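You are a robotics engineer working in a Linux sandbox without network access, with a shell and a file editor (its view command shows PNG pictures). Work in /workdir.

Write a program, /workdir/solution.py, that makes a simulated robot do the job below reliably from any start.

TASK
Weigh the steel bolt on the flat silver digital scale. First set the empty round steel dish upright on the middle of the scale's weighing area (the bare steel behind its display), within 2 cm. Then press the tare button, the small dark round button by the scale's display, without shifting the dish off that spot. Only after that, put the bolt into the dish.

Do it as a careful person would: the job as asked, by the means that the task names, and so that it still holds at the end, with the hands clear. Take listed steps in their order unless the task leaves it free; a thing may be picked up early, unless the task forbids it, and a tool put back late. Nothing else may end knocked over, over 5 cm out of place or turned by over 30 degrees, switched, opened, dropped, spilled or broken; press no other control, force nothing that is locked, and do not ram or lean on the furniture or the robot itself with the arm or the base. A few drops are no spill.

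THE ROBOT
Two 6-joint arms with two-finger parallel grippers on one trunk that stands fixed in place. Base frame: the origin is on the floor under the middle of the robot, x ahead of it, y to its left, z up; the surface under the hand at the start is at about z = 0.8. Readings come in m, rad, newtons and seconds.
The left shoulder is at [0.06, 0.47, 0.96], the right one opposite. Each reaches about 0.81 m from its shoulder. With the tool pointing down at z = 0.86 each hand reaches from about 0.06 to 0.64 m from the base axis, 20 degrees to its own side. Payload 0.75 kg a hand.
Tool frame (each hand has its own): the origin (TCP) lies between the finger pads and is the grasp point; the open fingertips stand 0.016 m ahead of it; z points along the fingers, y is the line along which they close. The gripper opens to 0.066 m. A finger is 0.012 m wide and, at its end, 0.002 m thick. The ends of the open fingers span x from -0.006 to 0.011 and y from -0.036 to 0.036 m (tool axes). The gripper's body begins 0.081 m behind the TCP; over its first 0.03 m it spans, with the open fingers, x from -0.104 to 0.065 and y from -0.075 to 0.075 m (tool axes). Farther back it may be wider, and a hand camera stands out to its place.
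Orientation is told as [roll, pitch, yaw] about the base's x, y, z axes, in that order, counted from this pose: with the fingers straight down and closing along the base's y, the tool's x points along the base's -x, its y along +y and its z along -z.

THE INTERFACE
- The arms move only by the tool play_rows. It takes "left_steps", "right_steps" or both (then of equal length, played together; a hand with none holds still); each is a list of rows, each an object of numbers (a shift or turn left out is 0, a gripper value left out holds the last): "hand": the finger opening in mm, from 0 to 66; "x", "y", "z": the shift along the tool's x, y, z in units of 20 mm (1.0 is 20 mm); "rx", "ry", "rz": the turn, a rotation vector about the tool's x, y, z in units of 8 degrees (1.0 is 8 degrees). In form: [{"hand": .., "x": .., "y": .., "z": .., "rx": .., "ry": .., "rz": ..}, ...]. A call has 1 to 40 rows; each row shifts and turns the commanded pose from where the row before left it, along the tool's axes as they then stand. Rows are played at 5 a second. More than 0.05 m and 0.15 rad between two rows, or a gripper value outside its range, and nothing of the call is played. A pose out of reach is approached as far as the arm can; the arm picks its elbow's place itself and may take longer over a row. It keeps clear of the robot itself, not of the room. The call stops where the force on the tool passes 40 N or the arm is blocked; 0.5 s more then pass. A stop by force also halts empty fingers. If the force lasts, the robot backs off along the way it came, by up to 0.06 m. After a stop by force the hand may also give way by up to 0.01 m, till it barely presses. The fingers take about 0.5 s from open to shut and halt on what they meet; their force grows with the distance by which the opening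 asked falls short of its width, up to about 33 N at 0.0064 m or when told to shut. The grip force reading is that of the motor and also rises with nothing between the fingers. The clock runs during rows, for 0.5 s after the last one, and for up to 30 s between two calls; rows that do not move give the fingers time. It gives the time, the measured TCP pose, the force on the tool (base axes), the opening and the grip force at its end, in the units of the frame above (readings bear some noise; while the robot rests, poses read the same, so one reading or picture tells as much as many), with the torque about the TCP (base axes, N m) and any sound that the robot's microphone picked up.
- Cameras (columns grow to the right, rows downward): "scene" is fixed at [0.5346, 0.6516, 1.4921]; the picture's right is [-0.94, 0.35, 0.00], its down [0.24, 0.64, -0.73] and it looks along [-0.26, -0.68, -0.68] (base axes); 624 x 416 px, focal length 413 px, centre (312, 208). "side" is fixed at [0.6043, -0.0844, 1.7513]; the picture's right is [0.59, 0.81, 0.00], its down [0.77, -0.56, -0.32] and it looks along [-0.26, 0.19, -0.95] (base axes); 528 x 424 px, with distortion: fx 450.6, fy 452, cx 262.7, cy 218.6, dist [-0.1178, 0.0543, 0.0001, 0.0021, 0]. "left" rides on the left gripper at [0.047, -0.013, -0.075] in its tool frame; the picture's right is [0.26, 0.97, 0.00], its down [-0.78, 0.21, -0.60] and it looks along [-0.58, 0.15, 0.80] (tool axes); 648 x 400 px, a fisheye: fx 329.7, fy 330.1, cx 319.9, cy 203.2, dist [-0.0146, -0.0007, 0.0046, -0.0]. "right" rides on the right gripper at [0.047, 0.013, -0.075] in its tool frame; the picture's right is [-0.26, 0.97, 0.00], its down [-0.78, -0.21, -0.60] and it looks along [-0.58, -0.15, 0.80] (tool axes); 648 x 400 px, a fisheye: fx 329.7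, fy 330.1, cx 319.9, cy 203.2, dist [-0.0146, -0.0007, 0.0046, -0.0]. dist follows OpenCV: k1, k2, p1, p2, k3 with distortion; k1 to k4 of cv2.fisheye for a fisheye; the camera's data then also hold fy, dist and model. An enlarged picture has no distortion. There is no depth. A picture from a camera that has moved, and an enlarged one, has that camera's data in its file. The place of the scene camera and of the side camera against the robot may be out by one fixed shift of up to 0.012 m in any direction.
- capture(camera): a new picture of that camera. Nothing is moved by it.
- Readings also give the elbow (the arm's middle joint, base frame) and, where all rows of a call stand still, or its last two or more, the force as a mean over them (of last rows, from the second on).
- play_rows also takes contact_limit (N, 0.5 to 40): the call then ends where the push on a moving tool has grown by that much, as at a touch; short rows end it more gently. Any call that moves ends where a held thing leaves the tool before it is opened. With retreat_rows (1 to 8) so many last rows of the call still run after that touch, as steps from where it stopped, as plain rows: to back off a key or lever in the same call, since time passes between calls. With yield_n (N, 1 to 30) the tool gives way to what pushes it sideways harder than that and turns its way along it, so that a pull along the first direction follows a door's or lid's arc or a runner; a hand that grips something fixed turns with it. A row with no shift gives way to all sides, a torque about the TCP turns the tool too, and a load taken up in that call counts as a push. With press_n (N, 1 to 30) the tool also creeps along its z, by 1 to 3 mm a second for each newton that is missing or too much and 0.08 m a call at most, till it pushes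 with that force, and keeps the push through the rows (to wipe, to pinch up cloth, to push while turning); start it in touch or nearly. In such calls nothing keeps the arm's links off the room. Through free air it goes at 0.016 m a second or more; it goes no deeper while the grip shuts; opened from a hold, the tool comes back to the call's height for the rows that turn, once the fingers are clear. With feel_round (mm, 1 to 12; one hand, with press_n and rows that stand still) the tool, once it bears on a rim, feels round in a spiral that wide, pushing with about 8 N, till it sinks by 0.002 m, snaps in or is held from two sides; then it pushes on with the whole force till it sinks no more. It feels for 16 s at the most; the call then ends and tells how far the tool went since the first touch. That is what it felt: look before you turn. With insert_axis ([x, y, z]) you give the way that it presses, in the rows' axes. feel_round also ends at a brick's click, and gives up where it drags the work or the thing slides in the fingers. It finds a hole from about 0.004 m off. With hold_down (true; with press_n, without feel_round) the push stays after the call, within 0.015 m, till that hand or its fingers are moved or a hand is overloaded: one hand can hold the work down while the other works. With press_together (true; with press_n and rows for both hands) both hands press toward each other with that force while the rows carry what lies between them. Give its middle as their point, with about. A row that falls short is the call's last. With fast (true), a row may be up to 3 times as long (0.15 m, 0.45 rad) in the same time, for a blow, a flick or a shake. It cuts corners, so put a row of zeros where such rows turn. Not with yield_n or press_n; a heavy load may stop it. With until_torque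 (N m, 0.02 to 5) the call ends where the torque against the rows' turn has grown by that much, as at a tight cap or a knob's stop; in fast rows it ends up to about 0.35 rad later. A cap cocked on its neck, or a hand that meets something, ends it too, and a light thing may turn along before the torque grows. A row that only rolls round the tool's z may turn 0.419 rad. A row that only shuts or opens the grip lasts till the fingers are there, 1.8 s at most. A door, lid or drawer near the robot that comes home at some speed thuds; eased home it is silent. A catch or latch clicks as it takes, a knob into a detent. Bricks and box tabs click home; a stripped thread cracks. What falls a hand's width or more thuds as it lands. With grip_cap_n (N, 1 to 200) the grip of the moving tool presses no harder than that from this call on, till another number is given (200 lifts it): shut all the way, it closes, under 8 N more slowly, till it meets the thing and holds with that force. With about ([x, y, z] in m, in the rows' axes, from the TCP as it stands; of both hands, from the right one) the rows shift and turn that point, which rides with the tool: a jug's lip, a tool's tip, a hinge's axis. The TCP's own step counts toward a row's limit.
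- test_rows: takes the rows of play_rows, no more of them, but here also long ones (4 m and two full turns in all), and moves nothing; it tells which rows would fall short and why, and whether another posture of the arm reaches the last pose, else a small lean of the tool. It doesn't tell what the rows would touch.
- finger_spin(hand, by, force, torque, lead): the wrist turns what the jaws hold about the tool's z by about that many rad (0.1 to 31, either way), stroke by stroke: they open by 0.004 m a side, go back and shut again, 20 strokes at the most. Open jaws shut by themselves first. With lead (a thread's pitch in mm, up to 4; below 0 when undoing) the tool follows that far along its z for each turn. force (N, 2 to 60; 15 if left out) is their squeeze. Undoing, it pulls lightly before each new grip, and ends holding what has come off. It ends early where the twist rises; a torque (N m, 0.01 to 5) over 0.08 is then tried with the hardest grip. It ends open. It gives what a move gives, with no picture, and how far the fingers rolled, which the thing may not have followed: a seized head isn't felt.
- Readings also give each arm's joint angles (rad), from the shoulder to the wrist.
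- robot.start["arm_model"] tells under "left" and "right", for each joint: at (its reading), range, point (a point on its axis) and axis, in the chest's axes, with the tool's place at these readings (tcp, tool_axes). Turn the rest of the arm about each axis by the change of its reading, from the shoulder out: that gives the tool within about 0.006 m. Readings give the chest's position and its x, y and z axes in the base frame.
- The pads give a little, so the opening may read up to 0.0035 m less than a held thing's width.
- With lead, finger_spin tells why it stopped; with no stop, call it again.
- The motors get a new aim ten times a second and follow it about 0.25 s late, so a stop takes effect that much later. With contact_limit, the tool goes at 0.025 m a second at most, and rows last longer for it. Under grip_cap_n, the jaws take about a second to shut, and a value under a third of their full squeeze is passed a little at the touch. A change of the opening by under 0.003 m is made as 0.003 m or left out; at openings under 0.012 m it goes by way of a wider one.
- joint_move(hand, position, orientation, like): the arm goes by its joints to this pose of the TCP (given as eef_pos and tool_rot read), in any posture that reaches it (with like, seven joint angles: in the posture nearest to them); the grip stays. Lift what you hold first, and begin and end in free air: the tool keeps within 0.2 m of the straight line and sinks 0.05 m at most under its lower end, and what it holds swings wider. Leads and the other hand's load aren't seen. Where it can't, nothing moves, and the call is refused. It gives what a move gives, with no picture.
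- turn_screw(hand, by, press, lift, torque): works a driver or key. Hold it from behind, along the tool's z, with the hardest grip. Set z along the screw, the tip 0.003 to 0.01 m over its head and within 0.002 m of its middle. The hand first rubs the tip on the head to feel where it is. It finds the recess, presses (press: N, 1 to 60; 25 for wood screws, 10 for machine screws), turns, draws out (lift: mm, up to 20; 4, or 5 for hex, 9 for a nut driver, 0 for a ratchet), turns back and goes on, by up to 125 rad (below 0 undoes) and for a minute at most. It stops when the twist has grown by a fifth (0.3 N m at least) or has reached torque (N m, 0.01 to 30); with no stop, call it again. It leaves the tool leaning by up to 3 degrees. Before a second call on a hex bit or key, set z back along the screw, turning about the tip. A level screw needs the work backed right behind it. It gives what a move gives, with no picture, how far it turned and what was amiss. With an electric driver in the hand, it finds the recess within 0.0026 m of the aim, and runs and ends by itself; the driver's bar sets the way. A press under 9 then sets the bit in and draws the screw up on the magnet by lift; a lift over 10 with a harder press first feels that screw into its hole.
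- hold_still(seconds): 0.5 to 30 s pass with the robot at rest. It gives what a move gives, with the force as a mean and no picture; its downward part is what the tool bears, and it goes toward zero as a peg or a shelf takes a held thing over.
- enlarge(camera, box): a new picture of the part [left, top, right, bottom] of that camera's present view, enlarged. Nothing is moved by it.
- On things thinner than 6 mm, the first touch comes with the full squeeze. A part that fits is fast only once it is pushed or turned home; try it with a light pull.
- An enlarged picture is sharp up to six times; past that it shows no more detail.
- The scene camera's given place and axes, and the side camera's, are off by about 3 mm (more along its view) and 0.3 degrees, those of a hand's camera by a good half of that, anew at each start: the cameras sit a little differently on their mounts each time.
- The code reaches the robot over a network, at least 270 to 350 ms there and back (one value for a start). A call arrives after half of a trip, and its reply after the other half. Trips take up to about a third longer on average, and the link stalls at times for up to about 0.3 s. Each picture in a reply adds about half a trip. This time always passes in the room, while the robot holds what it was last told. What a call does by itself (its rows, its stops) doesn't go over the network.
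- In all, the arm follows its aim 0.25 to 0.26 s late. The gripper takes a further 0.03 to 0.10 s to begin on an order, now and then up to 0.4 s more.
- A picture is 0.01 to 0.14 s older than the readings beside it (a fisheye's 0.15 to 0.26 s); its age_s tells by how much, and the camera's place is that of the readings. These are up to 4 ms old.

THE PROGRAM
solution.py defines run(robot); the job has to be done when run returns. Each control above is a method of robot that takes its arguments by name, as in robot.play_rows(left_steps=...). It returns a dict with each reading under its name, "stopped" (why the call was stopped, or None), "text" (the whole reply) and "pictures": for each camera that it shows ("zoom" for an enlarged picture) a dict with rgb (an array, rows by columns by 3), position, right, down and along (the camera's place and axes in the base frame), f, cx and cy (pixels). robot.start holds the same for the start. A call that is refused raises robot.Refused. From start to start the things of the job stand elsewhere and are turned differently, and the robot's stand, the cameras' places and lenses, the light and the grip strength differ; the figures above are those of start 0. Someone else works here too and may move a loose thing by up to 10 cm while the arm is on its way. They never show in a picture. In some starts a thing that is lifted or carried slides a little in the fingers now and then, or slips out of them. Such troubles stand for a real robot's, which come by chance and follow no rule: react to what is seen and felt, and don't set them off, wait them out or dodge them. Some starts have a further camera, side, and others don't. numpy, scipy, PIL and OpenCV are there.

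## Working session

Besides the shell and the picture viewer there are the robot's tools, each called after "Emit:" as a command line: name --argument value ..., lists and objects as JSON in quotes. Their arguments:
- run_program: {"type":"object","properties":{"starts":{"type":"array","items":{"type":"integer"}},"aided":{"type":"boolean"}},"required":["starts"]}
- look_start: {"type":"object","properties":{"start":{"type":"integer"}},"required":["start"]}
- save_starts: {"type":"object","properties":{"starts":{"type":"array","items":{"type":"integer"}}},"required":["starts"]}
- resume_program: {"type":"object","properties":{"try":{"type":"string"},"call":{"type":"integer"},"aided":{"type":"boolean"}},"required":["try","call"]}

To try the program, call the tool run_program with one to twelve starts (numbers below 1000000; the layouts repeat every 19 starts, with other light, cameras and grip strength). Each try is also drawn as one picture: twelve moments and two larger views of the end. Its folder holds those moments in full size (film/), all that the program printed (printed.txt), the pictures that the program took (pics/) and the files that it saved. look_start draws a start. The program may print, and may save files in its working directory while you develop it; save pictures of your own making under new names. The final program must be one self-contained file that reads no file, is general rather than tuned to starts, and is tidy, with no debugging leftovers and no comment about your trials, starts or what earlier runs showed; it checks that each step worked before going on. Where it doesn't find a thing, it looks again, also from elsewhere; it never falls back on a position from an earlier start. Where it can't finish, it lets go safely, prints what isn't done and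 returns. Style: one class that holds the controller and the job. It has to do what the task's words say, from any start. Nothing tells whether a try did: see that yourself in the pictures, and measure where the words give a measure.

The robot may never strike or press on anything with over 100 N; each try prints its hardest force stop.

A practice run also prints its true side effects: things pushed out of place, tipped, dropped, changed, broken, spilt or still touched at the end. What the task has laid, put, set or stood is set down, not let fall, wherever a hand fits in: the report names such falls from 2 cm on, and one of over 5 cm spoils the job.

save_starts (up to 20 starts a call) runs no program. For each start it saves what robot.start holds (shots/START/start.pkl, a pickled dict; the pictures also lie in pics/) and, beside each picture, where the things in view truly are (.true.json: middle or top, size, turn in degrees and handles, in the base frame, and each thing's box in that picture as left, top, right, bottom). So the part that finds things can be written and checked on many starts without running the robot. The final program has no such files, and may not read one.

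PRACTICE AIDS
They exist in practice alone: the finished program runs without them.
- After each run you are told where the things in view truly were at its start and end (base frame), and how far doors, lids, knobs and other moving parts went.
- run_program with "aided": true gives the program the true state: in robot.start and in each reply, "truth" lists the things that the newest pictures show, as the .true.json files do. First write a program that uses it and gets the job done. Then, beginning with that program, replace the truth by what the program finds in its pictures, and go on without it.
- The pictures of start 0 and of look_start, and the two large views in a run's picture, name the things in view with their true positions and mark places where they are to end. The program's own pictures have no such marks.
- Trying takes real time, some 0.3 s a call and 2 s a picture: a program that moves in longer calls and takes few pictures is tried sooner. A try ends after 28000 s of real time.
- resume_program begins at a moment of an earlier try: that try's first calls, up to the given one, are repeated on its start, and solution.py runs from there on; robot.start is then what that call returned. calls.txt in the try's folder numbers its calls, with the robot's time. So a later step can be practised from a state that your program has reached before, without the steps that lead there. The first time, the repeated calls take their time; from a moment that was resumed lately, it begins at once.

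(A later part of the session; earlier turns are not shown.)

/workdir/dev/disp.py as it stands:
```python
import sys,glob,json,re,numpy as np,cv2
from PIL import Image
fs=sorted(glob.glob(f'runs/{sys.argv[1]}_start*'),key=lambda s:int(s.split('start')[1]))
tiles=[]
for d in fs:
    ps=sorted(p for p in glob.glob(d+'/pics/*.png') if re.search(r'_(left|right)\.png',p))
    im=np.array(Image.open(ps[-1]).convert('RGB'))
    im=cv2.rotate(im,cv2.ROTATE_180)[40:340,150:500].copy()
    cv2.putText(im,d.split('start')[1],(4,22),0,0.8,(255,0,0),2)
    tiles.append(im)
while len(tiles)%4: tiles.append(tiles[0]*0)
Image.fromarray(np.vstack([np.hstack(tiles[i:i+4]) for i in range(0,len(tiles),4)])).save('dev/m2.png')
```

View /workdir/runs/017_start97/film.png

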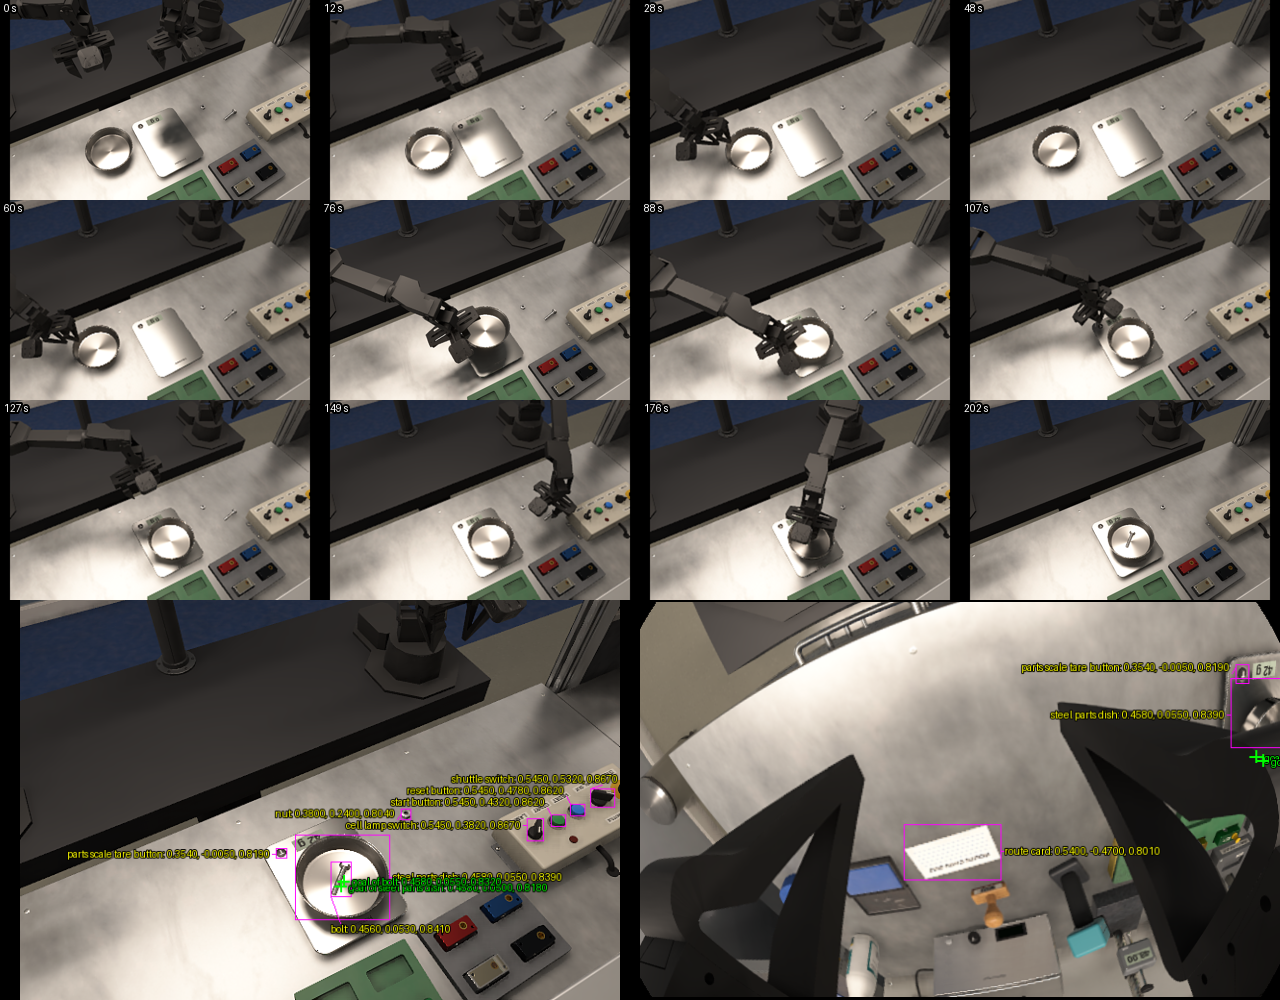

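View /workdir/runs/017_start98/film.png

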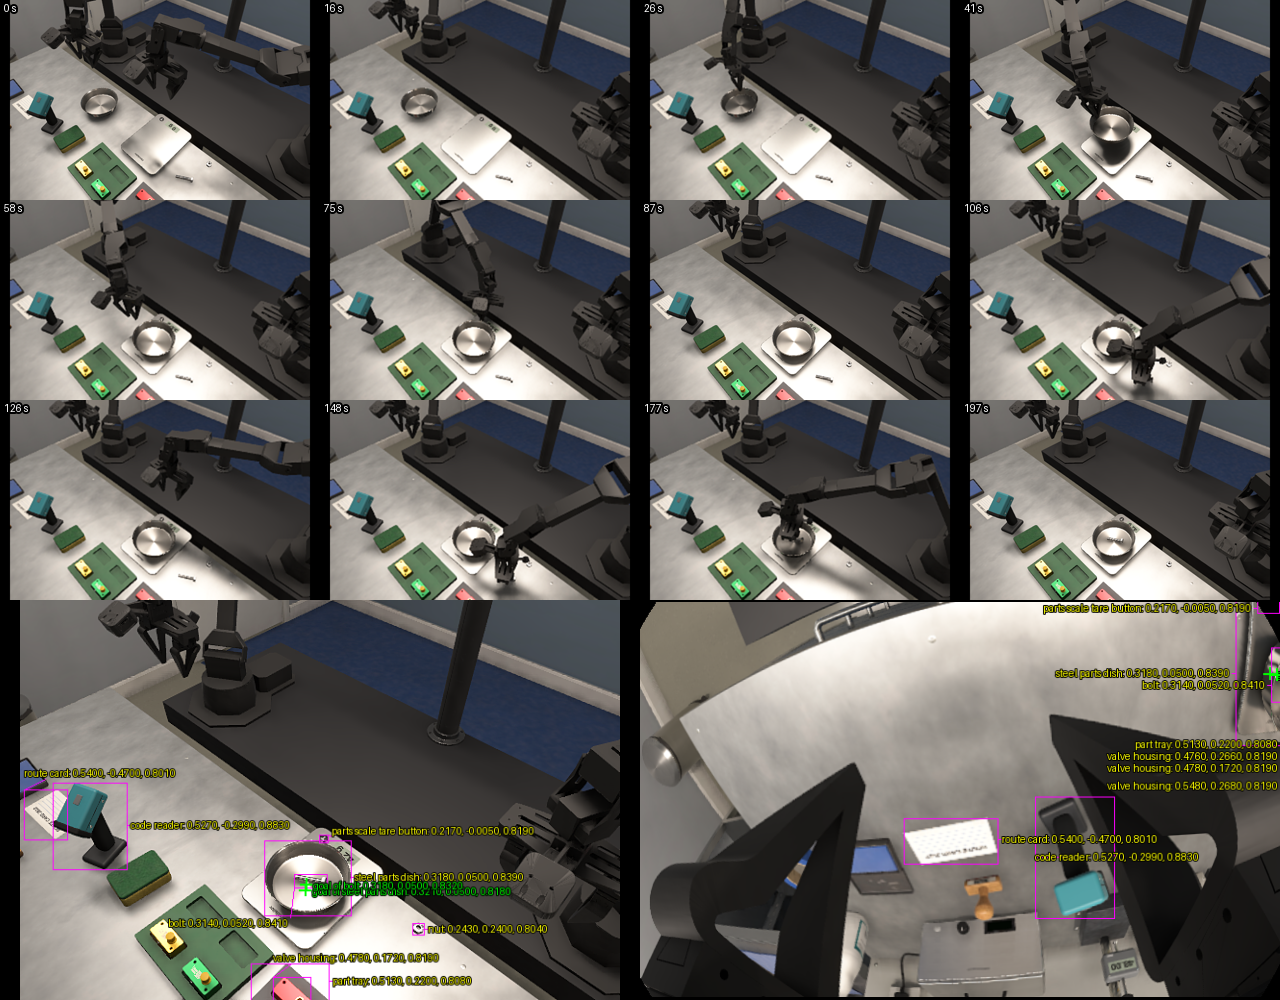

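View /workdir/runs/017_start100/film.png

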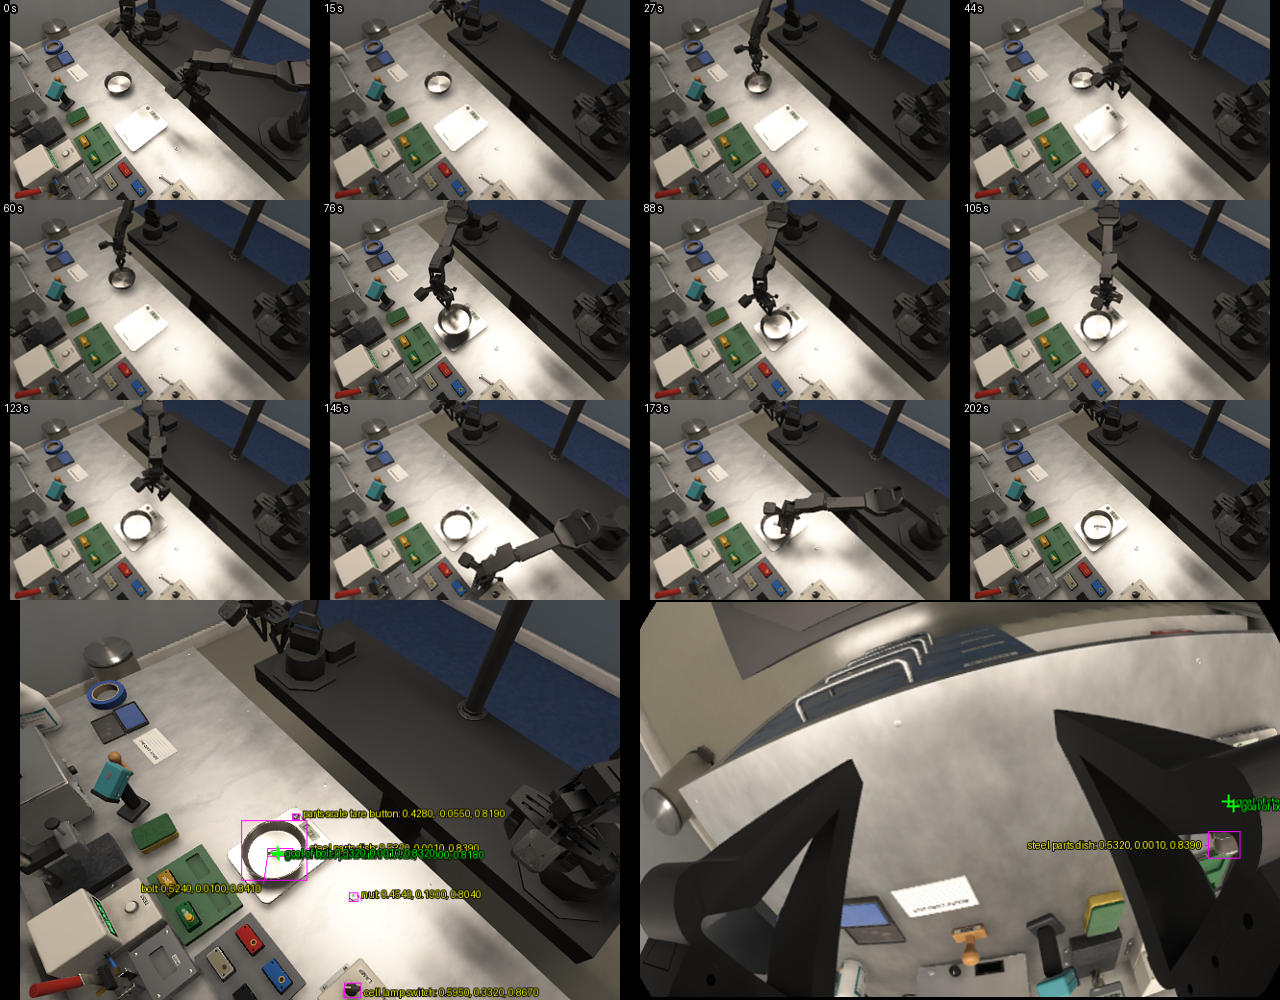

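Emit:
run_program --starts '[103,104,105,106,107,108,109,5210,5211,77012,77013,431014]'

```text
start 103: the program ran to its end; ended at 188 s after 112 calls; force stops 0; side effects: none; picture: runs/018_start103/film.png
truly, at the start (base frame, m): steel parts dish middle [0.41, -0.177, 0.821], turned 47.0 degrees; parts scale pan top [0.427, 0.1, 0.818], turned -90.0 degrees; parts scale tare button middle [0.323, 0.045, 0.819], slid to -0.0 (shut 0.0, open 0.002); bolt middle [0.335, 0.335, 0.809], turned -26.0 degrees; screw dish top [0.41, -0.177, 0.814], turned 47.0 degrees; parts scale middle [0.409, 0.1, 0.809], turned -90.0 degrees; nut middle [0.349, 0.29, 0.804], turned -90.0 degrees; valve housing middle [0.584, 0.222, 0.819], turned -89.0 degrees; code reader middle [0.633, -0.249, 0.883], turned -160.0 degrees; sponge middle [0.619, -0.14, 0.816]; valve housing middle [0.582, 0.316, 0.819], turned -88.0 degrees; part tray middle [0.621, 0.05, 0.808], turned -92.0 degrees; dust plug middle [0.657, 0.109, 0.835], turned -92.0 degrees; part tray middle [0.619, 0.27, 0.808], turned -88.0 degrees; cell lamp switch middle [0.545, 0.432, 0.867], turned to 90.0 degrees (shut 0.0, open 90.0); dust plug middle [0.654, 0.015, 0.835], turned -92.0 degrees
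truly, at the end (base frame, m): steel parts dish middle [0.426, 0.099, 0.839], turned 78.0 degrees; parts scale pan top [0.427, 0.1, 0.818], turned -90.0 degrees; parts scale tare button middle [0.323, 0.045, 0.819], slid to -0.0 (shut 0.0, open 0.002); bolt middle [0.421, 0.101, 0.841], turned -49.0 degrees; screw dish top [0.426, 0.099, 0.832], turned 78.0 degrees; nut middle [0.349, 0.29, 0.804], turned -90.0 degrees; cell lamp switch middle [0.545, 0.432, 0.867], turned to 90.0 degrees (shut 0.0, open 90.0); start button middle [0.545, 0.482, 0.862], slid to -0.0 (shut 0.0, open 0.004); reset button middle [0.545, 0.528, 0.862], slid to -0.0 (shut 0.0, open 0.004); route card middle [0.54, -0.42, 0.801], turned -87.0 degrees; parts scale middle [0.409, 0.1, 0.809], turned -90.0 degrees; shuttle switch middle [0.545, 0.582, 0.867], turned to 0.0 degrees (shut 0.0, open 90.0); valve housing middle [0.582, 0.316, 0.819], turned -88.0 degrees; bench emergency stop middle [0.553, 0.645, 0.899], slid to 0.0 (shut 0.0, open 0.007); tools drawer middle [0.384, -0.449, 0.647], slid to 0.0 (shut 0.0, open 0.4); code reader middle [0.633, -0.249, 0.883], turned -160.0 degrees
truly, parts that move: parts scale tare button slides from 0 (shut) to 2 (open) mm: -0 at the start, -0 to 2 on the way, -0 at the end; cell lamp switch turns from 0 (shut) to 90 (open) degrees: 90 at the start, 90 to 90 on the way, 90 at the end; start button slides from 0 (shut) to 4 (open) mm: -0 at the start, -0 to -0 on the way, -0 at the end; reset button slides from 0 (shut) to 4 (open) mm: -0 at the start, -0 to -0 on the way, -0 at the end; shuttle switch turns from 0 (shut) to 90 (open) degrees: 0 at the start, 0 to 0 on the way, 0 at the end; bench emergency stop slides from 0 (shut) to 7 (open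) mm: 0 at the start, 0 to 0 on the way, 0 at the end; tools drawer slides from 0 (shut) to 400 (open) mm: 0 at the start, 0 to 0 on the way, 0 at the end
Trouble: the bolt is no longer where it was
Done: the bolt is on the tared scale.

start 104: the program ran to its end; ended at 163 s after 95 calls; force stops 0; side effects: none; picture: runs/018_start104/film.png
truly, at the start (base frame, m): steel parts dish middle [0.467, -0.234, 0.821], turned -38.0 degrees; parts scale pan top [0.479, 0.1, 0.818], turned -90.0 degrees; parts scale tare button middle [0.375, 0.045, 0.819], slid to -0.0 (shut 0.0, open 0.002); bolt middle [0.558, 0.302, 0.809], turned -125.0 degrees; screw dish top [0.467, -0.234, 0.814], turned -38.0 degrees; parts scale middle [0.461, 0.1, 0.809], turned -90.0 degrees; nut middle [0.401, 0.29, 0.804], turned -90.0 degrees; valve housing middle [0.636, 0.222, 0.819], turned -89.0 degrees; code reader middle [0.685, -0.249, 0.883], turned -160.0 degrees; sponge middle [0.671, -0.14, 0.816]; part tray middle [0.673, 0.05, 0.808], turned -92.0 degrees; dust plug middle [0.709, 0.109, 0.835], turned -92.0 degrees; valve housing middle [0.634, 0.316, 0.819], turned -89.0 degrees; cell lamp switch middle [0.545, 0.432, 0.867], turned to 90.0 degrees (shut 0.0, open 90.0); dust plug middle [0.706, 0.015, 0.835], turned -92.0 degrees; valve housing middle [0.711, 0.096, 0.819], turned -92.0 degrees
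truly, at the end (base frame, m): steel parts dish middle [0.475, 0.095, 0.839], turned -7.0 degrees; parts scale pan top [0.479, 0.1, 0.818], turned -90.0 degrees; parts scale tare button middle [0.375, 0.045, 0.819], slid to -0.0 (shut 0.0, open 0.002); bolt middle [0.472, 0.087, 0.841], turned 140.0 degrees; screw dish top [0.475, 0.095, 0.832], turned -7.0 degrees; nut middle [0.401, 0.29, 0.804], turned -90.0 degrees; cell lamp switch middle [0.545, 0.432, 0.867], turned to 90.0 degrees (shut 0.0, open 90.0); start button middle [0.545, 0.482, 0.862], slid to -0.0 (shut 0.0, open 0.004); reset button middle [0.545, 0.528, 0.862], slid to -0.0 (shut 0.0, open 0.004); route card middle [0.54, -0.42, 0.801], turned -87.0 degrees; shuttle switch middle [0.545, 0.582, 0.867], turned to 0.0 degrees (shut 0.0, open 90.0); parts scale middle [0.461, 0.1, 0.809], turned -90.0 degrees; bench emergency stop middle [0.553, 0.645, 0.899], slid to 0.0 (shut 0.0, open 0.007); tools drawer middle [0.383, -0.449, 0.647], slid to 0.0 (shut 0.0, open 0.4)
truly, parts that move: parts scale tare button slides from 0 (shut) to 2 (open) mm: -0 at the start, -0 to 1.6 on the way, -0 at the end; cell lamp switch turns from 0 (shut) to 90 (open) degrees: 90 at the start, 90 to 90 on the way, 90 at the end; start button slides from 0 (shut) to 4 (open) mm: -0 at the start, -0 to -0 on the way, -0 at the end; reset button slides from 0 (shut) to 4 (open) mm: -0 at the start, -0 to -0 on the way, -0 at the end; shuttle switch turns from 0 (shut) to 90 (open) degrees: 0 at the start, 0 to 0 on the way, 0 at the end; bench emergency stop slides from 0 (shut) to 7 (open) mm: 0 at the start, 0 to 0 on the way, 0 at the end; tools drawer slides from 0 (shut) to 400 (open) mm: 0 at the start, 0 to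 0 on the way, 0 at the end; ultrasonic bath timer knob turns from 0 (shut) to 270 (open) degrees: 0 at the start, 0 to 0 on the way, 0 at the end
Done: the bolt is on the tared scale.

start 105: the program ran to its end; ended at 158 s after 97 calls; force stops 0; side effects: none; picture: runs/018_start105/film.png
truly, at the start (base frame, m): steel parts dish middle [0.364, -0.262, 0.821], turned -48.0 degrees; parts scale pan top [0.434, 0.0, 0.818], turned -90.0 degrees; parts scale tare button middle [0.33, -0.055, 0.819], slid to -0.0 (shut 0.0, open 0.002); bolt middle [0.422, 0.146, 0.809], turned -69.0 degrees; screw dish top [0.364, -0.262, 0.814], turned -48.0 degrees; parts scale middle [0.416, 0.0, 0.809], turned -90.0 degrees; nut middle [0.356, 0.19, 0.804], turned -90.0 degrees; valve housing middle [0.591, 0.122, 0.819], turned -89.0 degrees; valve housing middle [0.589, 0.216, 0.819], turned -89.0 degrees; part tray middle [0.626, 0.17, 0.808], turned -89.0 degrees; cell lamp switch middle [0.545, 0.332, 0.867], turned to 90.0 degrees (shut 0.0, open 90.0); dust plug middle [0.664, 0.009, 0.835], turned -92.0 degrees; part tray middle [0.628, -0.05, 0.808], turned -92.0 degrees; valve housing middle [0.663, 0.124, 0.819], turned -89.0 degrees; valve housing middle [0.666, -0.004, 0.819], turned -92.0 degrees; dust plug middle [0.661, -0.085, 0.835], turned -92.0 degrees
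truly, at the end (base frame, m): steel parts dish middle [0.428, 0.001, 0.839], turned 4.0 degrees; parts scale pan top [0.434, 0.0, 0.818], turned -90.0 degrees; parts scale tare button middle [0.33, -0.055, 0.819], slid to -0.0 (shut 0.0, open 0.002); bolt middle [0.424, 0.009, 0.841], turned -54.0 degrees; screw dish top [0.428, 0.001, 0.832], turned 4.0 degrees; nut middle [0.356, 0.19, 0.804], turned -90.0 degrees; cell lamp switch middle [0.545, 0.332, 0.867], turned to 90.0 degrees (shut 0.0, open 90.0); start button middle [0.545, 0.382, 0.862], slid to -0.0 (shut 0.0, open 0.004); reset button middle [0.545, 0.428, 0.862], slid to -0.0 (shut 0.0, open 0.004); shuttle switch middle [0.545, 0.482, 0.867], turned to 0.0 degrees (shut 0.0, open 90.0); bench emergency stop middle [0.553, 0.545, 0.899], slid to 0.0 (shut 0.0, open 0.007); route card middle [0.54, -0.52, 0.801], turned -87.0 degrees; code reader middle [0.64, -0.349, 0.883], turned -160.0 degrees
truly, parts that move: parts scale tare button slides from 0 (shut) to 2 (open) mm: -0 at the start, -0 to 2 on the way, -0 at the end; cell lamp switch turns from 0 (shut) to 90 (open) degrees: 90 at the start, 90 to 90 on the way, 90 at the end; start button slides from 0 (shut) to 4 (open) mm: -0 at the start, -0 to -0 on the way, -0 at the end; reset button slides from 0 (shut) to 4 (open) mm: -0 at the start, -0 to -0 on the way, -0 at the end; shuttle switch turns from 0 (shut) to 90 (open) degrees: 0 at the start, 0 to 0 on the way, 0 at the end; bench emergency stop slides from 0 (shut) to 7 (open) mm: 0 at the start, 0 to 0 on the way, 0 at the end; tools drawer slides from 0 (shut) to 400 (open) mm: 0 at the start, 0 to 0 on the way, 0 at the end
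Done: the bolt is on the tared scale.

start 106: the program ran to its end; ended at 185 s after 111 calls; force stops 0; side effects: none; picture: runs/018_start106/film.png
truly, at the start (base frame, m): steel parts dish middle [0.416, -0.279, 0.821], turned 93.0 degrees; parts scale pan top [0.436, 0.05, 0.818], turned -90.0 degrees; parts scale tare button middle [0.332, -0.005, 0.819], slid to -0.0 (shut 0.0, open 0.002); bolt middle [0.503, 0.22, 0.809], turned -167.0 degrees; screw dish top [0.416, -0.279, 0.814], turned 93.0 degrees; parts scale middle [0.418, 0.05, 0.809], turned -90.0 degrees; code reader middle [0.642, -0.299, 0.883], turned -160.0 degrees; nut middle [0.358, 0.24, 0.804], turned -90.0 degrees; sponge middle [0.628, -0.19, 0.816]; route card middle [0.54, -0.47, 0.801], turned -87.0 degrees; valve housing middle [0.593, 0.172, 0.819], turned -89.0 degrees; rubber stamp middle [0.65, -0.44, 0.839], turned -86.0 degrees; valve housing middle [0.591, 0.266, 0.819], turned -88.0 degrees; part tray middle [0.63, 0.0, 0.808], turned -92.0 degrees; dust plug middle [0.666, 0.059, 0.835], turned -92.0 degrees; dust plug middle [0.663, -0.035, 0.835], turned -92.0 degrees
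truly, at the end (base frame, m): steel parts dish middle [0.434, 0.05, 0.839], turned 127.0 degrees; parts scale pan top [0.436, 0.05, 0.818], turned -90.0 degrees; parts scale tare button middle [0.332, -0.005, 0.819], slid to -0.0 (shut 0.0, open 0.002); bolt middle [0.436, 0.046, 0.841], turned 128.0 degrees; screw dish top [0.434, 0.05, 0.832], turned 127.0 degrees; nut middle [0.358, 0.24, 0.804], turned -90.0 degrees; cell lamp switch middle [0.545, 0.382, 0.867], turned to 90.0 degrees (shut 0.0, open 90.0); start button middle [0.545, 0.432, 0.862], slid to -0.0 (shut 0.0, open 0.004); reset button middle [0.545, 0.478, 0.862], slid to -0.0 (shut 0.0, open 0.004); shuttle switch middle [0.545, 0.532, 0.867], turned to 0.0 degrees (shut 0.0, open 90.0); route card middle [0.54, -0.47, 0.801], turned -87.0 degrees; bench emergency stop middle [0.553, 0.595, 0.899], slid to 0.0 (shut 0.0, open 0.007); valve housing middle [0.591, 0.266, 0.819], turned -88.0 degrees; code reader middle [0.642, -0.299, 0.883], turned -160.0 degrees; parts scale middle [0.418, 0.05, 0.809], turned -90.0 degrees
truly, parts that move: parts scale tare button slides from 0 (shut) to 2 (open) mm: -0 at the start, -0 to 1.9 on the way, -0 at the end; cell lamp switch turns from 0 (shut) to 90 (open) degrees: 90 at the start, 90 to 90 on the way, 90 at the end; start button slides from 0 (shut) to 4 (open) mm: -0 at the start, -0 to -0 on the way, -0 at the end; reset button slides from 0 (shut) to 4 (open) mm: -0 at the start, -0 to -0 on the way, -0 at the end; shuttle switch turns from 0 (shut) to 90 (open) degrees: 0 at the start, 0 to 0 on the way, 0 at the end; bench emergency stop slides from 0 (shut) to 7 (open) mm: 0 at the start, 0 to 0 on the way, 0 at the end; tools drawer slides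 from 0 (shut) to 400 (open) mm: 0 at the start, 0 to 0 on the way, 0 at the end; ultrasonic bath timer knob turns from 0 (shut) to 270 (open) degrees: 0 at the start, 0 to 0 on the way, 0 at the end
Trouble: the bolt is no longer where it was
Done: the bolt is on the tared scale.

start 107: the program ran to its end; ended at 178 s after 106 calls; force stops 0; side effects: none; picture: runs/018_start107/film.png
truly, at the start (base frame, m): steel parts dish middle [0.444, -0.245, 0.821], turned -122.0 degrees; parts scale pan top [0.482, 0.0, 0.818], turned -90.0 degrees; parts scale tare button middle [0.378, -0.055, 0.819], slid to -0.0 (shut 0.0, open 0.002); bolt middle [0.357, 0.132, 0.809], turned 61.0 degrees; screw dish top [0.444, -0.245, 0.814], turned -122.0 degrees; parts scale middle [0.464, 0.0, 0.809], turned -90.0 degrees; nut middle [0.404, 0.19, 0.804], turned -90.0 degrees; code reader middle [0.688, -0.349, 0.883], turned -160.0 degrees; sponge middle [0.674, -0.24, 0.816]; route card middle [0.54, -0.52, 0.801], turned -87.0 degrees; cell lamp switch middle [0.545, 0.332, 0.867], turned to 90.0 degrees (shut 0.0, open 90.0); valve housing middle [0.639, 0.122, 0.819], turned -89.0 degrees
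truly, at the end (base frame, m): steel parts dish middle [0.486, 0.002, 0.839], turned -83.0 degrees; parts scale pan top [0.482, 0.0, 0.818], turned -90.0 degrees; parts scale tare button middle [0.378, -0.055, 0.819], slid to -0.0 (shut 0.0, open 0.002); bolt middle [0.473, 0.008, 0.841], turned 131.0 degrees; screw dish top [0.486, 0.002, 0.832], turned -83.0 degrees; nut middle [0.404, 0.19, 0.804], turned -90.0 degrees; start button middle [0.545, 0.382, 0.862], slid to -0.0 (shut 0.0, open 0.004); cell lamp switch middle [0.545, 0.332, 0.867], turned to 90.0 degrees (shut 0.0, open 90.0); reset button middle [0.545, 0.428, 0.862], slid to -0.0 (shut 0.0, open 0.004); shuttle switch middle [0.545, 0.482, 0.867], turned to 0.0 degrees (shut 0.0, open 90.0); bench emergency stop middle [0.553, 0.545, 0.899], slid to 0.0 (shut 0.0, open 0.007); route card middle [0.54, -0.52, 0.801], turned -87.0 degrees
truly, parts that move: parts scale tare button slides from 0 (shut) to 2 (open) mm: -0 at the start, -0 to 2 on the way, -0 at the end; cell lamp switch turns from 0 (shut) to 90 (open) degrees: 90 at the start, 90 to 90 on the way, 90 at the end; start button slides from 0 (shut) to 4 (open) mm: -0 at the start, -0 to -0 on the way, -0 at the end; reset button slides from 0 (shut) to 4 (open) mm: -0 at the start, -0 to -0 on the way, -0 at the end; shuttle switch turns from 0 (shut) to 90 (open) degrees: 0 at the start, 0 to 0 on the way, 0 at the end; bench emergency stop slides from 0 (shut) to 7 (open) mm: 0 at the start, 0 to 0 on the way, 0 at the end; tools drawer slides from 0 (shut) to 400 (open) mm: 0 at the start, 0 to 0 on the way, 0 at the end; test button slides from 0 (shut) to 4 (open) mm: -0 at the start, -0 to -0 on the way, -0 at the end
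Trouble: the dish is no longer where it was
Done: the bolt is on the tared scale.

start 108: the program ran to its end; ended at 327 s after 192 calls; force stops 0; side effects: none; picture: runs/018_start108/film.png
truly, at the start (base frame, m): steel parts dish middle [0.291, -0.229, 0.821], turned -155.0 degrees; parts scale pan top [0.321, 0.1, 0.818], turned -90.0 degrees; parts scale tare button middle [0.217, 0.045, 0.819], slid to -0.0 (shut 0.0, open 0.002); bolt middle [0.401, 0.301, 0.809], turned -84.0 degrees; screw dish top [0.291, -0.229, 0.814], turned -155.0 degrees; parts scale middle [0.303, 0.1, 0.809], turned -90.0 degrees; code reader middle [0.527, -0.249, 0.883], turned -160.0 degrees; nut middle [0.243, 0.29, 0.804], turned -90.0 degrees; valve housing middle [0.478, 0.222, 0.819], turned -89.0 degrees; sponge middle [0.513, -0.14, 0.816]; dust plug middle [0.551, 0.109, 0.835], turned -92.0 degrees; valve housing middle [0.476, 0.316, 0.819], turned -88.0 degrees; part tray middle [0.515, 0.05, 0.808], turned -92.0 degrees; part tray middle [0.513, 0.27, 0.808], turned -88.0 degrees; valve housing middle [0.553, 0.096, 0.819], turned -92.0 degrees; valve housing middle [0.55, 0.224, 0.819], turned -89.0 degrees
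truly, at the end (base frame, m): steel parts dish middle [0.329, 0.103, 0.839], turned 14.0 degrees; parts scale pan top [0.321, 0.1, 0.818], turned -90.0 degrees; parts scale tare button middle [0.217, 0.045, 0.819], slid to -0.0 (shut 0.0, open 0.002); bolt middle [0.326, 0.112, 0.841], turned -60.0 degrees; screw dish top [0.329, 0.103, 0.832], turned 14.0 degrees; nut middle [0.243, 0.29, 0.804], turned -90.0 degrees; valve housing middle [0.476, 0.316, 0.819], turned -88.0 degrees; code reader middle [0.527, -0.249, 0.883], turned -160.0 degrees; cell lamp switch middle [0.545, 0.432, 0.867], turned to 90.0 degrees (shut 0.0, open 90.0); valve housing middle [0.478, 0.222, 0.819], turned -89.0 degrees; parts scale middle [0.303, 0.1, 0.809], turned -90.0 degrees; start button middle [0.545, 0.482, 0.862], slid to -0.0 (shut 0.0, open 0.004); part tray middle [0.513, 0.27, 0.808], turned -88.0 degrees; reset button middle [0.545, 0.528, 0.862], slid to -0.0 (shut 0.0, open 0.004); valve housing middle [0.548, 0.318, 0.819], turned -89.0 degrees; route card middle [0.54, -0.42, 0.801], turned -87.0 degrees
truly, parts that move: parts scale tare button slides from 0 (shut) to 2 (open) mm: -0 at the start, -0 to 2 on the way, -0 at the end; cell lamp switch turns from 0 (shut) to 90 (open) degrees: 90 at the start, 90 to 90 on the way, 90 at the end; start button slides from 0 (shut) to 4 (open) mm: -0 at the start, -0 to -0 on the way, -0 at the end; reset button slides from 0 (shut) to 4 (open) mm: -0 at the start, -0 to -0 on the way, -0 at the end; tools drawer slides from 0 (shut) to 400 (open) mm: 0 at the start, 0 to 0 on the way, 0 at the end; spares drawer slides from 0 (shut) to 400 (open) mm: 0 at the start, 0 to 0 on the way, 0 at the end
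Done: the bolt is on the tared scale.

start 109: the program ran to its end; ended at 167 s after 101 calls; force stops 0; side effects: none; picture: runs/018_start109/film.png
truly, at the start (base frame, m): steel parts dish middle [0.417, -0.214, 0.821], turned 1.0 degrees; parts scale pan top [0.414, 0.1, 0.818], turned -90.0 degrees; parts scale tare button middle [0.31, 0.045, 0.819], slid to -0.0 (shut 0.0, open 0.002); bolt middle [0.468, 0.36, 0.809], turned 133.0 degrees; screw dish top [0.417, -0.214, 0.814], turned 1.0 degrees; parts scale middle [0.396, 0.1, 0.809], turned -90.0 degrees; nut middle [0.336, 0.29, 0.804], turned -90.0 degrees; valve housing middle [0.571, 0.222, 0.819], turned -89.0 degrees; valve housing middle [0.569, 0.316, 0.819], turned -89.0 degrees; sponge middle [0.606, -0.14, 0.816]; code reader middle [0.62, -0.249, 0.883], turned -160.0 degrees; dust plug middle [0.644, 0.109, 0.835], turned -92.0 degrees; cell lamp switch middle [0.545, 0.432, 0.867], turned to 90.0 degrees (shut 0.0, open 90.0); part tray middle [0.608, 0.05, 0.808], turned -92.0 degrees; part tray middle [0.606, 0.27, 0.808], turned -89.0 degrees; dust plug middle [0.641, 0.015, 0.835], turned -92.0 degrees
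truly, at the end (base frame, m): steel parts dish middle [0.422, 0.103, 0.839], turned 24.0 degrees; parts scale pan top [0.414, 0.1, 0.818], turned -90.0 degrees; parts scale tare button middle [0.31, 0.045, 0.819], slid to -0.0 (shut 0.0, open 0.002); bolt middle [0.428, 0.105, 0.841], turned 137.0 degrees; screw dish top [0.422, 0.103, 0.832], turned 24.0 degrees; nut middle [0.336, 0.29, 0.804], turned -90.0 degrees; cell lamp switch middle [0.545, 0.432, 0.867], turned to 90.0 degrees (shut 0.0, open 90.0); start button middle [0.545, 0.482, 0.862], slid to -0.0 (shut 0.0, open 0.004); reset button middle [0.545, 0.528, 0.862], slid to -0.0 (shut 0.0, open 0.004); parts scale middle [0.396, 0.1, 0.809], turned -90.0 degrees; route card middle [0.54, -0.42, 0.801], turned -87.0 degrees; valve housing middle [0.569, 0.316, 0.819], turned -89.0 degrees; shuttle switch middle [0.545, 0.582, 0.867], turned to 0.0 degrees (shut 0.0, open 90.0); code reader middle [0.62, -0.249, 0.883], turned -160.0 degrees; valve housing middle [0.571, 0.222, 0.819], turned -89.0 degrees; tools drawer middle [0.383, -0.449, 0.647], slid to 0.0 (shut 0.0, open 0.4)
truly, parts that move: parts scale tare button slides from 0 (shut) to 2 (open) mm: -0 at the start, -0 to 1.7 on the way, -0 at the end; cell lamp switch turns from 0 (shut) to 90 (open) degrees: 90 at the start, 90 to 90 on the way, 90 at the end; start button slides from 0 (shut) to 4 (open) mm: -0 at the start, -0 to -0 on the way, -0 at the end; reset button slides from 0 (shut) to 4 (open) mm: -0 at the start, -0 to -0 on the way, -0 at the end; shuttle switch turns from 0 (shut) to 90 (open) degrees: 0 at the start, 0 to 0 on the way, 0 at the end; tools drawer slides from 0 (shut) to 400 (open) mm: 0 at the start, 0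 to 0 on the way, 0 at the end; bench emergency stop slides from 0 (shut) to 7 (open) mm: 0 at the start, 0 to 0 on the way, 0 at the end
Done: the bolt is on the tared scale.

start 5210: the program ran to its end; ended at 217 s after 126 calls; force stops 0; side effects: none; picture: runs/018_start5210/film.png
truly, at the start (base frame, m): steel parts dish middle [0.321, -0.282, 0.821], turned 69.0 degrees; parts scale pan top [0.317, 0.0, 0.818], turned -90.0 degrees; parts scale tare button middle [0.213, -0.055, 0.819], slid to -0.0 (shut 0.0, open 0.002); bolt middle [0.354, 0.187, 0.809], turned -79.0 degrees; screw dish top [0.321, -0.282, 0.814], turned 69.0 degrees; parts scale middle [0.299, 0.0, 0.809], turned -90.0 degrees; nut middle [0.239, 0.19, 0.804], turned -90.0 degrees; valve housing middle [0.474, 0.122, 0.819], turned -89.0 degrees; dust plug middle [0.547, 0.009, 0.835], turned -92.0 degrees; valve housing middle [0.472, 0.216, 0.819], turned -88.0 degrees; part tray middle [0.511, -0.05, 0.808], turned -92.0 degrees; part tray middle [0.509, 0.17, 0.808], turned -88.0 degrees; valve housing middle [0.549, -0.004, 0.819], turned -92.0 degrees; valve housing middle [0.546, 0.124, 0.819], turned -89.0 degrees; dust plug middle [0.544, -0.085, 0.835], turned -92.0 degrees; valve housing middle [0.545, -0.098, 0.819], turned -92.0 degrees
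truly, at the end (base frame, m): steel parts dish middle [0.321, 0.003, 0.839], turned 98.0 degrees; parts scale pan top [0.317, 0.0, 0.818], turned -90.0 degrees; parts scale tare button middle [0.213, -0.055, 0.819], slid to -0.0 (shut 0.0, open 0.002); bolt middle [0.317, 0.007, 0.841], turned -61.0 degrees; screw dish top [0.321, 0.003, 0.832], turned 98.0 degrees; nut middle [0.239, 0.19, 0.804], turned -90.0 degrees; code reader middle [0.523, -0.349, 0.883], turned -160.0 degrees; start button middle [0.545, 0.382, 0.862], slid to -0.0 (shut 0.0, open 0.004); cell lamp switch middle [0.545, 0.332, 0.867], turned to 90.0 degrees (shut 0.0, open 90.0); reset button middle [0.545, 0.428, 0.862], slid to -0.0 (shut 0.0, open 0.004); valve housing middle [0.472, 0.216, 0.819], turned -88.0 degrees; shuttle switch middle [0.545, 0.482, 0.867], turned to 0.0 degrees (shut 0.0, open 90.0); bench emergency stop middle [0.553, 0.545, 0.899], slid to 0.0 (shut 0.0, open 0.007); sponge middle [0.509, -0.24, 0.816]; valve housing middle [0.544, 0.218, 0.819], turned -89.0 degrees; valve housing middle [0.474, 0.122, 0.819], turned -89.0 degrees
truly, parts that move: parts scale tare button slides from 0 (shut) to 2 (open) mm: -0 at the start, -0 to 2 on the way, -0 at the end; start button slides from 0 (shut) to 4 (open) mm: -0 at the start, -0 to -0 on the way, -0 at the end; cell lamp switch turns from 0 (shut) to 90 (open) degrees: 90 at the start, 90 to 90 on the way, 90 at the end; reset button slides from 0 (shut) to 4 (open) mm: -0 at the start, -0 to -0 on the way, -0 at the end; shuttle switch turns from 0 (shut) to 90 (open) degrees: 0 at the start, 0 to 0 on the way, 0 at the end; bench emergency stop slides from 0 (shut) to 7 (open) mm: 0 at the start, 0 to 0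 on the way, 0 at the end; tools drawer slides from 0 (shut) to 400 (open) mm: 0 at the start, 0 to 0 on the way, 0 at the end
Trouble: the dish is no longer where it was
Trouble: stopped in row 5 (right hand): the held thing left the tool; the commanded pose is now the measured one
Done: the bolt is on the tared scale.

start 5211: the program ran to its end; ended at 212 s after 126 calls; force stops 0; side effects: none; picture: runs/018_start5211/film.png
truly, at the start (base frame, m): steel parts dish middle [0.454, -0.282, 0.821], turned -65.0 degrees; parts scale pan top [0.532, 0.0, 0.818], turned -90.0 degrees; parts scale tare button middle [0.428, -0.055, 0.819], slid to -0.0 (shut 0.0, open 0.002); bolt middle [0.583, 0.262, 0.81], turned 105.0 degrees; screw dish top [0.454, -0.282, 0.814], turned -65.0 degrees; nut middle [0.454, 0.19, 0.804], turned -90.0 degrees; parts scale middle [0.514, 0.0, 0.809], turned -90.0 degrees; cell lamp switch middle [0.595, 0.332, 0.867], turned to 90.0 degrees (shut 0.0, open 90.0); valve housing middle [0.689, 0.122, 0.819], turned -89.0 degrees; sponge middle [0.724, -0.24, 0.816]; code reader middle [0.738, -0.349, 0.883], turned -160.0 degrees; valve housing middle [0.687, 0.216, 0.819], turned -88.0 degrees; start button middle [0.595, 0.382, 0.862], slid to -0.0 (shut 0.0, open 0.004); part tray middle [0.726, -0.05, 0.808], turned -92.0 degrees; dust plug middle [0.759, -0.085, 0.835], turned -92.0 degrees; part tray middle [0.724, 0.17, 0.808], turned -88.0 degrees
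truly, at the end (base frame, m): steel parts dish middle [0.542, -0.005, 0.839], turned -1.0 degrees; parts scale pan top [0.532, 0.0, 0.818], turned -90.0 degrees; parts scale tare button middle [0.428, -0.055, 0.819], slid to -0.0 (shut 0.0, open 0.002); bolt middle [0.539, 0.004, 0.841], turned 136.0 degrees; screw dish top [0.542, -0.005, 0.832], turned -1.0 degrees; nut middle [0.454, 0.19, 0.804], turned -90.0 degrees; cell lamp switch middle [0.595, 0.332, 0.867], turned to 90.0 degrees (shut 0.0, open 90.0); start button middle [0.595, 0.382, 0.862], slid to -0.0 (shut 0.0, open 0.004); reset button middle [0.595, 0.428, 0.862], slid to -0.0 (shut 0.0, open 0.004); shuttle switch middle [0.595, 0.482, 0.867], turned to 0.0 degrees (shut 0.0, open 90.0); bench emergency stop middle [0.603, 0.545, 0.899], slid to 0.0 (shut 0.0, open 0.007)
truly, parts that move: parts scale tare button slides from 0 (shut) to 2 (open) mm: -0 at the start, -0 to 2 on the way, -0 at the end; cell lamp switch turns from 0 (shut) to 90 (open) degrees: 90 at the start, 90 to 90 on the way, 90 at the end; start button slides from 0 (shut) to 4 (open) mm: -0 at the start, -0 to -0 on the way, -0 at the end; reset button slides from 0 (shut) to 4 (open) mm: -0 at the start, -0 to -0 on the way, -0 at the end; shuttle switch turns from 0 (shut) to 90 (open) degrees: 0 at the start, 0 to 0 on the way, 0 at the end; bench emergency stop slides from 0 (shut) to 7 (open) mm: 0 at the start, 0 to 0 on the way, 0 at the end; tools drawer slides from 0 (shut) to 400 (open) mm: 0 at the start, 0 to 0 on the way, 0 at the end; test button slides from 0 (shut) to 4 (open) mm: -0 at the start, -0 to -0 on the way, -0 at the end
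Done: the bolt is on the tared scale.

start 77012: the program ran to its end; ended at 180 s after 102 calls; force stops 0; side effects: none; picture: runs/018_start77012/film.png
truly, at the start (base frame, m): steel parts dish middle [0.454, -0.282, 0.821], turned -65.0 degrees; parts scale pan top [0.532, 0.0, 0.818], turned -90.0 degrees; parts scale tare button middle [0.428, -0.055, 0.819], slid to -0.0 (shut 0.0, open 0.002); bolt middle [0.583, 0.262, 0.81], turned 105.0 degrees; screw dish top [0.454, -0.282, 0.814], turned -65.0 degrees; nut middle [0.454, 0.19, 0.804], turned -90.0 degrees; parts scale middle [0.514, 0.0, 0.809], turned -90.0 degrees; code reader middle [0.738, -0.349, 0.883], turned -160.0 degrees; sponge middle [0.724, -0.24, 0.816]; route card middle [0.59, -0.52, 0.801], turned -87.0 degrees; dust plug middle [0.759, -0.085, 0.835], turned -92.0 degrees; part tray middle [0.726, -0.05, 0.808], turned -92.0 degrees; rubber stamp middle [0.7, -0.49, 0.839], turned -86.0 degrees; valve housing middle [0.76, -0.098, 0.819], turned -92.0 degrees
truly, at the end (base frame, m): steel parts dish middle [0.525, 0.004, 0.839], turned -29.0 degrees; parts scale pan top [0.532, 0.0, 0.818], turned -90.0 degrees; parts scale tare button middle [0.428, -0.055, 0.819], slid to -0.0 (shut 0.0, open 0.002); bolt middle [0.51, 0.008, 0.84], turned 132.0 degrees; screw dish top [0.525, 0.004, 0.832], turned -29.0 degrees; nut middle [0.454, 0.19, 0.804], turned -90.0 degrees; start button middle [0.595, 0.382, 0.862], slid to -0.0 (shut 0.0, open 0.004); cell lamp switch middle [0.595, 0.332, 0.867], turned to 90.0 degrees (shut 0.0, open 90.0); reset button middle [0.595, 0.428, 0.862], slid to -0.0 (shut 0.0, open 0.004); shuttle switch middle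 [0.595, 0.482, 0.867], turned to 0.0 degrees (shut 0.0, open 90.0); bench emergency stop middle [0.603, 0.545, 0.899], slid to 0.0 (shut 0.0, open 0.007)
truly, parts that move: parts scale tare button slides from 0 (shut) to 2 (open) mm: -0 at the start, -0 to 2 on the way, -0 at the end; cell lamp switch turns from 0 (shut) to 90 (open) degrees: 90 at the start, 90 to 90 on the way, 90 at the end; start button slides from 0 (shut) to 4 (open) mm: -0 at the start, -0 to -0 on the way, -0 at the end; reset button slides from 0 (shut) to 4 (open) mm: -0 at the start, -0 to -0 on the way, -0 at the end; shuttle switch turns from 0 (shut) to 90 (open) degrees: 0 at the start, 0 to 0 on the way, 0 at the end; bench emergency stop slides from 0 (shut) to 7 (open) mm: 0 at the start, 0 to 0 on the way, 0 at the end; tools drawer slides from 0 (shut) to 400 (open) mm: 0 at the start, 0 to 0 on the way, 0 at the end; spares drawer slides from 0 (shut) to 400 (open) mm: 0 at the start, 0 to 0 on the way, 0 at the end
Done: the bolt is on the tared scale.

start 77013: the program ran to its end; ended at 169 s after 98 calls; force stops 0; side effects: none; picture: runs/018_start77013/film.png
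truly, at the start (base frame, m): steel parts dish middle [0.373, -0.138, 0.821], turned -92.0 degrees; parts scale pan top [0.452, 0.05, 0.818], turned -90.0 degrees; parts scale tare button middle [0.348, -0.005, 0.819], slid to -0.0 (shut 0.0, open 0.002); bolt middle [0.329, 0.181, 0.809], turned -51.0 degrees; screw dish top [0.373, -0.138, 0.814], turned -92.0 degrees; parts scale middle [0.434, 0.05, 0.809], turned -90.0 degrees; nut middle [0.374, 0.24, 0.804], turned -90.0 degrees; sponge middle [0.644, -0.19, 0.816]; code reader middle [0.658, -0.299, 0.883], turned -160.0 degrees; part tray middle [0.646, 0.0, 0.808], turned -92.0 degrees; dust plug middle [0.679, -0.035, 0.835], turned -92.0 degrees; valve housing middle [0.68, -0.048, 0.819], turned -92.0 degrees; valve housing middle [0.609, 0.172, 0.819], turned -89.0 degrees; dust plug middle [0.682, 0.059, 0.835], turned -92.0 degrees; valve housing middle [0.684, 0.046, 0.819], turned -92.0 degrees
truly, at the end (base frame, m): steel parts dish middle [0.452, 0.047, 0.839], turned -50.0 degrees; parts scale pan top [0.452, 0.05, 0.818], turned -90.0 degrees; parts scale tare button middle [0.348, -0.005, 0.819], slid to -0.0 (shut 0.0, open 0.002); bolt middle [0.459, 0.043, 0.841], turned -46.0 degrees; screw dish top [0.452, 0.047, 0.832], turned -50.0 degrees; nut middle [0.374, 0.24, 0.804], turned -90.0 degrees; cell lamp switch middle [0.545, 0.382, 0.867], turned to 90.0 degrees (shut 0.0, open 90.0); start button middle [0.545, 0.432, 0.862], slid to -0.0 (shut 0.0, open 0.004); reset button middle [0.545, 0.478, 0.862], slid to -0.0 (shut 0.0, open 0.004); shuttle switch middle [0.545, 0.532, 0.867], turned to 0.0 degrees (shut 0.0, open 90.0); route card middle [0.54, -0.47, 0.801], turned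 -87.0 degrees
truly, parts that move: parts scale tare button slides from 0 (shut) to 2 (open) mm: -0 at the start, -0 to 2 on the way, -0 at the end; cell lamp switch turns from 0 (shut) to 90 (open) degrees: 90 at the start, 90 to 90 on the way, 90 at the end; reset button slides from 0 (shut) to 4 (open) mm: -0 at the start, -0 to -0 on the way, -0 at the end; shuttle switch turns from 0 (shut) to 90 (open) degrees: 0 at the start, 0 to 0 on the way, 0 at the end; bench emergency stop slides from 0 (shut) to 7 (open) mm: 0 at the start, 0 to 0 on the way, 0 at the end; tools drawer slides from 0 (shut) to 400 (open) mm: 0 at the start, 0 to 0 on the way, 0 at the end; start button slides from 0 (shut) to 4 (open) mm: -0 at the start, -0 to -0 on the way, -0 at the end
Done: the bolt is on the tared scale.

start 431014: the program ran to its end; ended at 193 s after 111 calls; force stops 0; side effects: none; picture: runs/018_start431014/film.png
truly, at the start (base frame, m): steel parts dish middle [0.322, -0.17, 0.821], turned 135.0 degrees; parts scale pan top [0.32, 0.1, 0.818], turned -90.0 degrees; parts scale tare button middle [0.216, 0.045, 0.819], slid to -0.0 (shut 0.0, open 0.002); bolt middle [0.248, 0.378, 0.809], turned -43.0 degrees; screw dish top [0.322, -0.17, 0.814], turned 135.0 degrees; valve housing middle [0.477, 0.222, 0.819], turned -89.0 degrees; parts scale middle [0.302, 0.1, 0.809], turned -90.0 degrees; valve housing middle [0.475, 0.316, 0.819], turned -88.0 degrees; part tray middle [0.512, 0.27, 0.808], turned -88.0 degrees; nut middle [0.242, 0.29, 0.804], turned -90.0 degrees; valve housing middle [0.549, 0.224, 0.819], turned -89.0 degrees; sponge middle [0.512, -0.14, 0.816]; dust plug middle [0.55, 0.109, 0.835], turned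 -92.0 degrees; code reader middle [0.526, -0.249, 0.883], turned -160.0 degrees; dust plug middle [0.547, 0.015, 0.835], turned -92.0 degrees; valve housing middle [0.552, 0.096, 0.819], turned -92.0 degrees
truly, at the end (base frame, m): steel parts dish middle [0.322, 0.102, 0.839], turned 161.0 degrees; parts scale pan top [0.32, 0.1, 0.818], turned -90.0 degrees; parts scale tare button middle [0.216, 0.045, 0.819], slid to -0.0 (shut 0.0, open 0.002); bolt middle [0.326, 0.101, 0.841], turned -55.0 degrees; screw dish top [0.322, 0.102, 0.832], turned 161.0 degrees; nut middle [0.242, 0.29, 0.804], turned -90.0 degrees; valve housing middle [0.475, 0.316, 0.819], turned -88.0 degrees; code reader middle [0.526, -0.249, 0.883], turned -160.0 degrees; cell lamp switch middle [0.545, 0.432, 0.867], turned to 90.0 degrees (shut 0.0, open 90.0); valve housing middle [0.477, 0.222, 0.819], turned -89.0 degrees; start button middle [0.545, 0.482, 0.862], slid to -0.0 (shut 0.0, open 0.004); parts scale middle [0.302, 0.1, 0.809], turned -90.0 degrees; part tray middle [0.512, 0.27, 0.808], turned -88.0 degrees; reset button middle [0.545, 0.528, 0.862], slid to -0.0 (shut 0.0, open 0.004); valve housing middle [0.547, 0.318, 0.819], turned -89.0 degrees; route card middle [0.54, -0.42, 0.801], turned -87.0 degrees
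truly, parts that move: parts scale tare button slides from 0 (shut) to 2 (open) mm: -0 at the start, -0 to 1.7 on the way, -0 at the end; cell lamp switch turns from 0 (shut) to 90 (open) degrees: 90 at the start, 90 to 90 on the way, 90 at the end; start button slides from 0 (shut) to 4 (open) mm: -0 at the start, -0 to -0 on the way, -0 at the end; reset button slides from 0 (shut) to 4 (open) mm: -0 at the start, -0 to -0 on the way, -0 at the end; tools drawer slides from 0 (shut) to 400 (open) mm: 0 at the start, 0 to 0 on the way, 0 at the end; shuttle switch turns from 0 (shut) to 90 (open) degrees: 0 at the start, 0 to 0 on the way, 0 at the end
Trouble: the dish is no longer where it was
Done: the bolt is on the tared scale.
```

```bash
cd /workdir; python3 dev/disp.py 018; ls runs/018_start108/pics | grep png | tr '\n' ' '
```

```text
000_left.png 000_right.png 000_scene.png 000_side.png 004_scene.png 006_right.png 009_scene.png 011_right.png 014_right.png 028_scene.png 047_right.png 050_scene.png 051_side.png 054_right.png 056_right.png 085_right.png 088_scene.png 089_side.png 091_right.png 094_right.png 124_right.png 126_scene.png 127_side.png 129_right.png 131_right.png 159_right.png 161_right.png 180_right.png 182_scene.png 184_left.png 185_zoom.png 187_left.png 188_zoom.png 190_left.png 191_zoom.png 208_left.png 224_left.png 225_zoom.png 
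```

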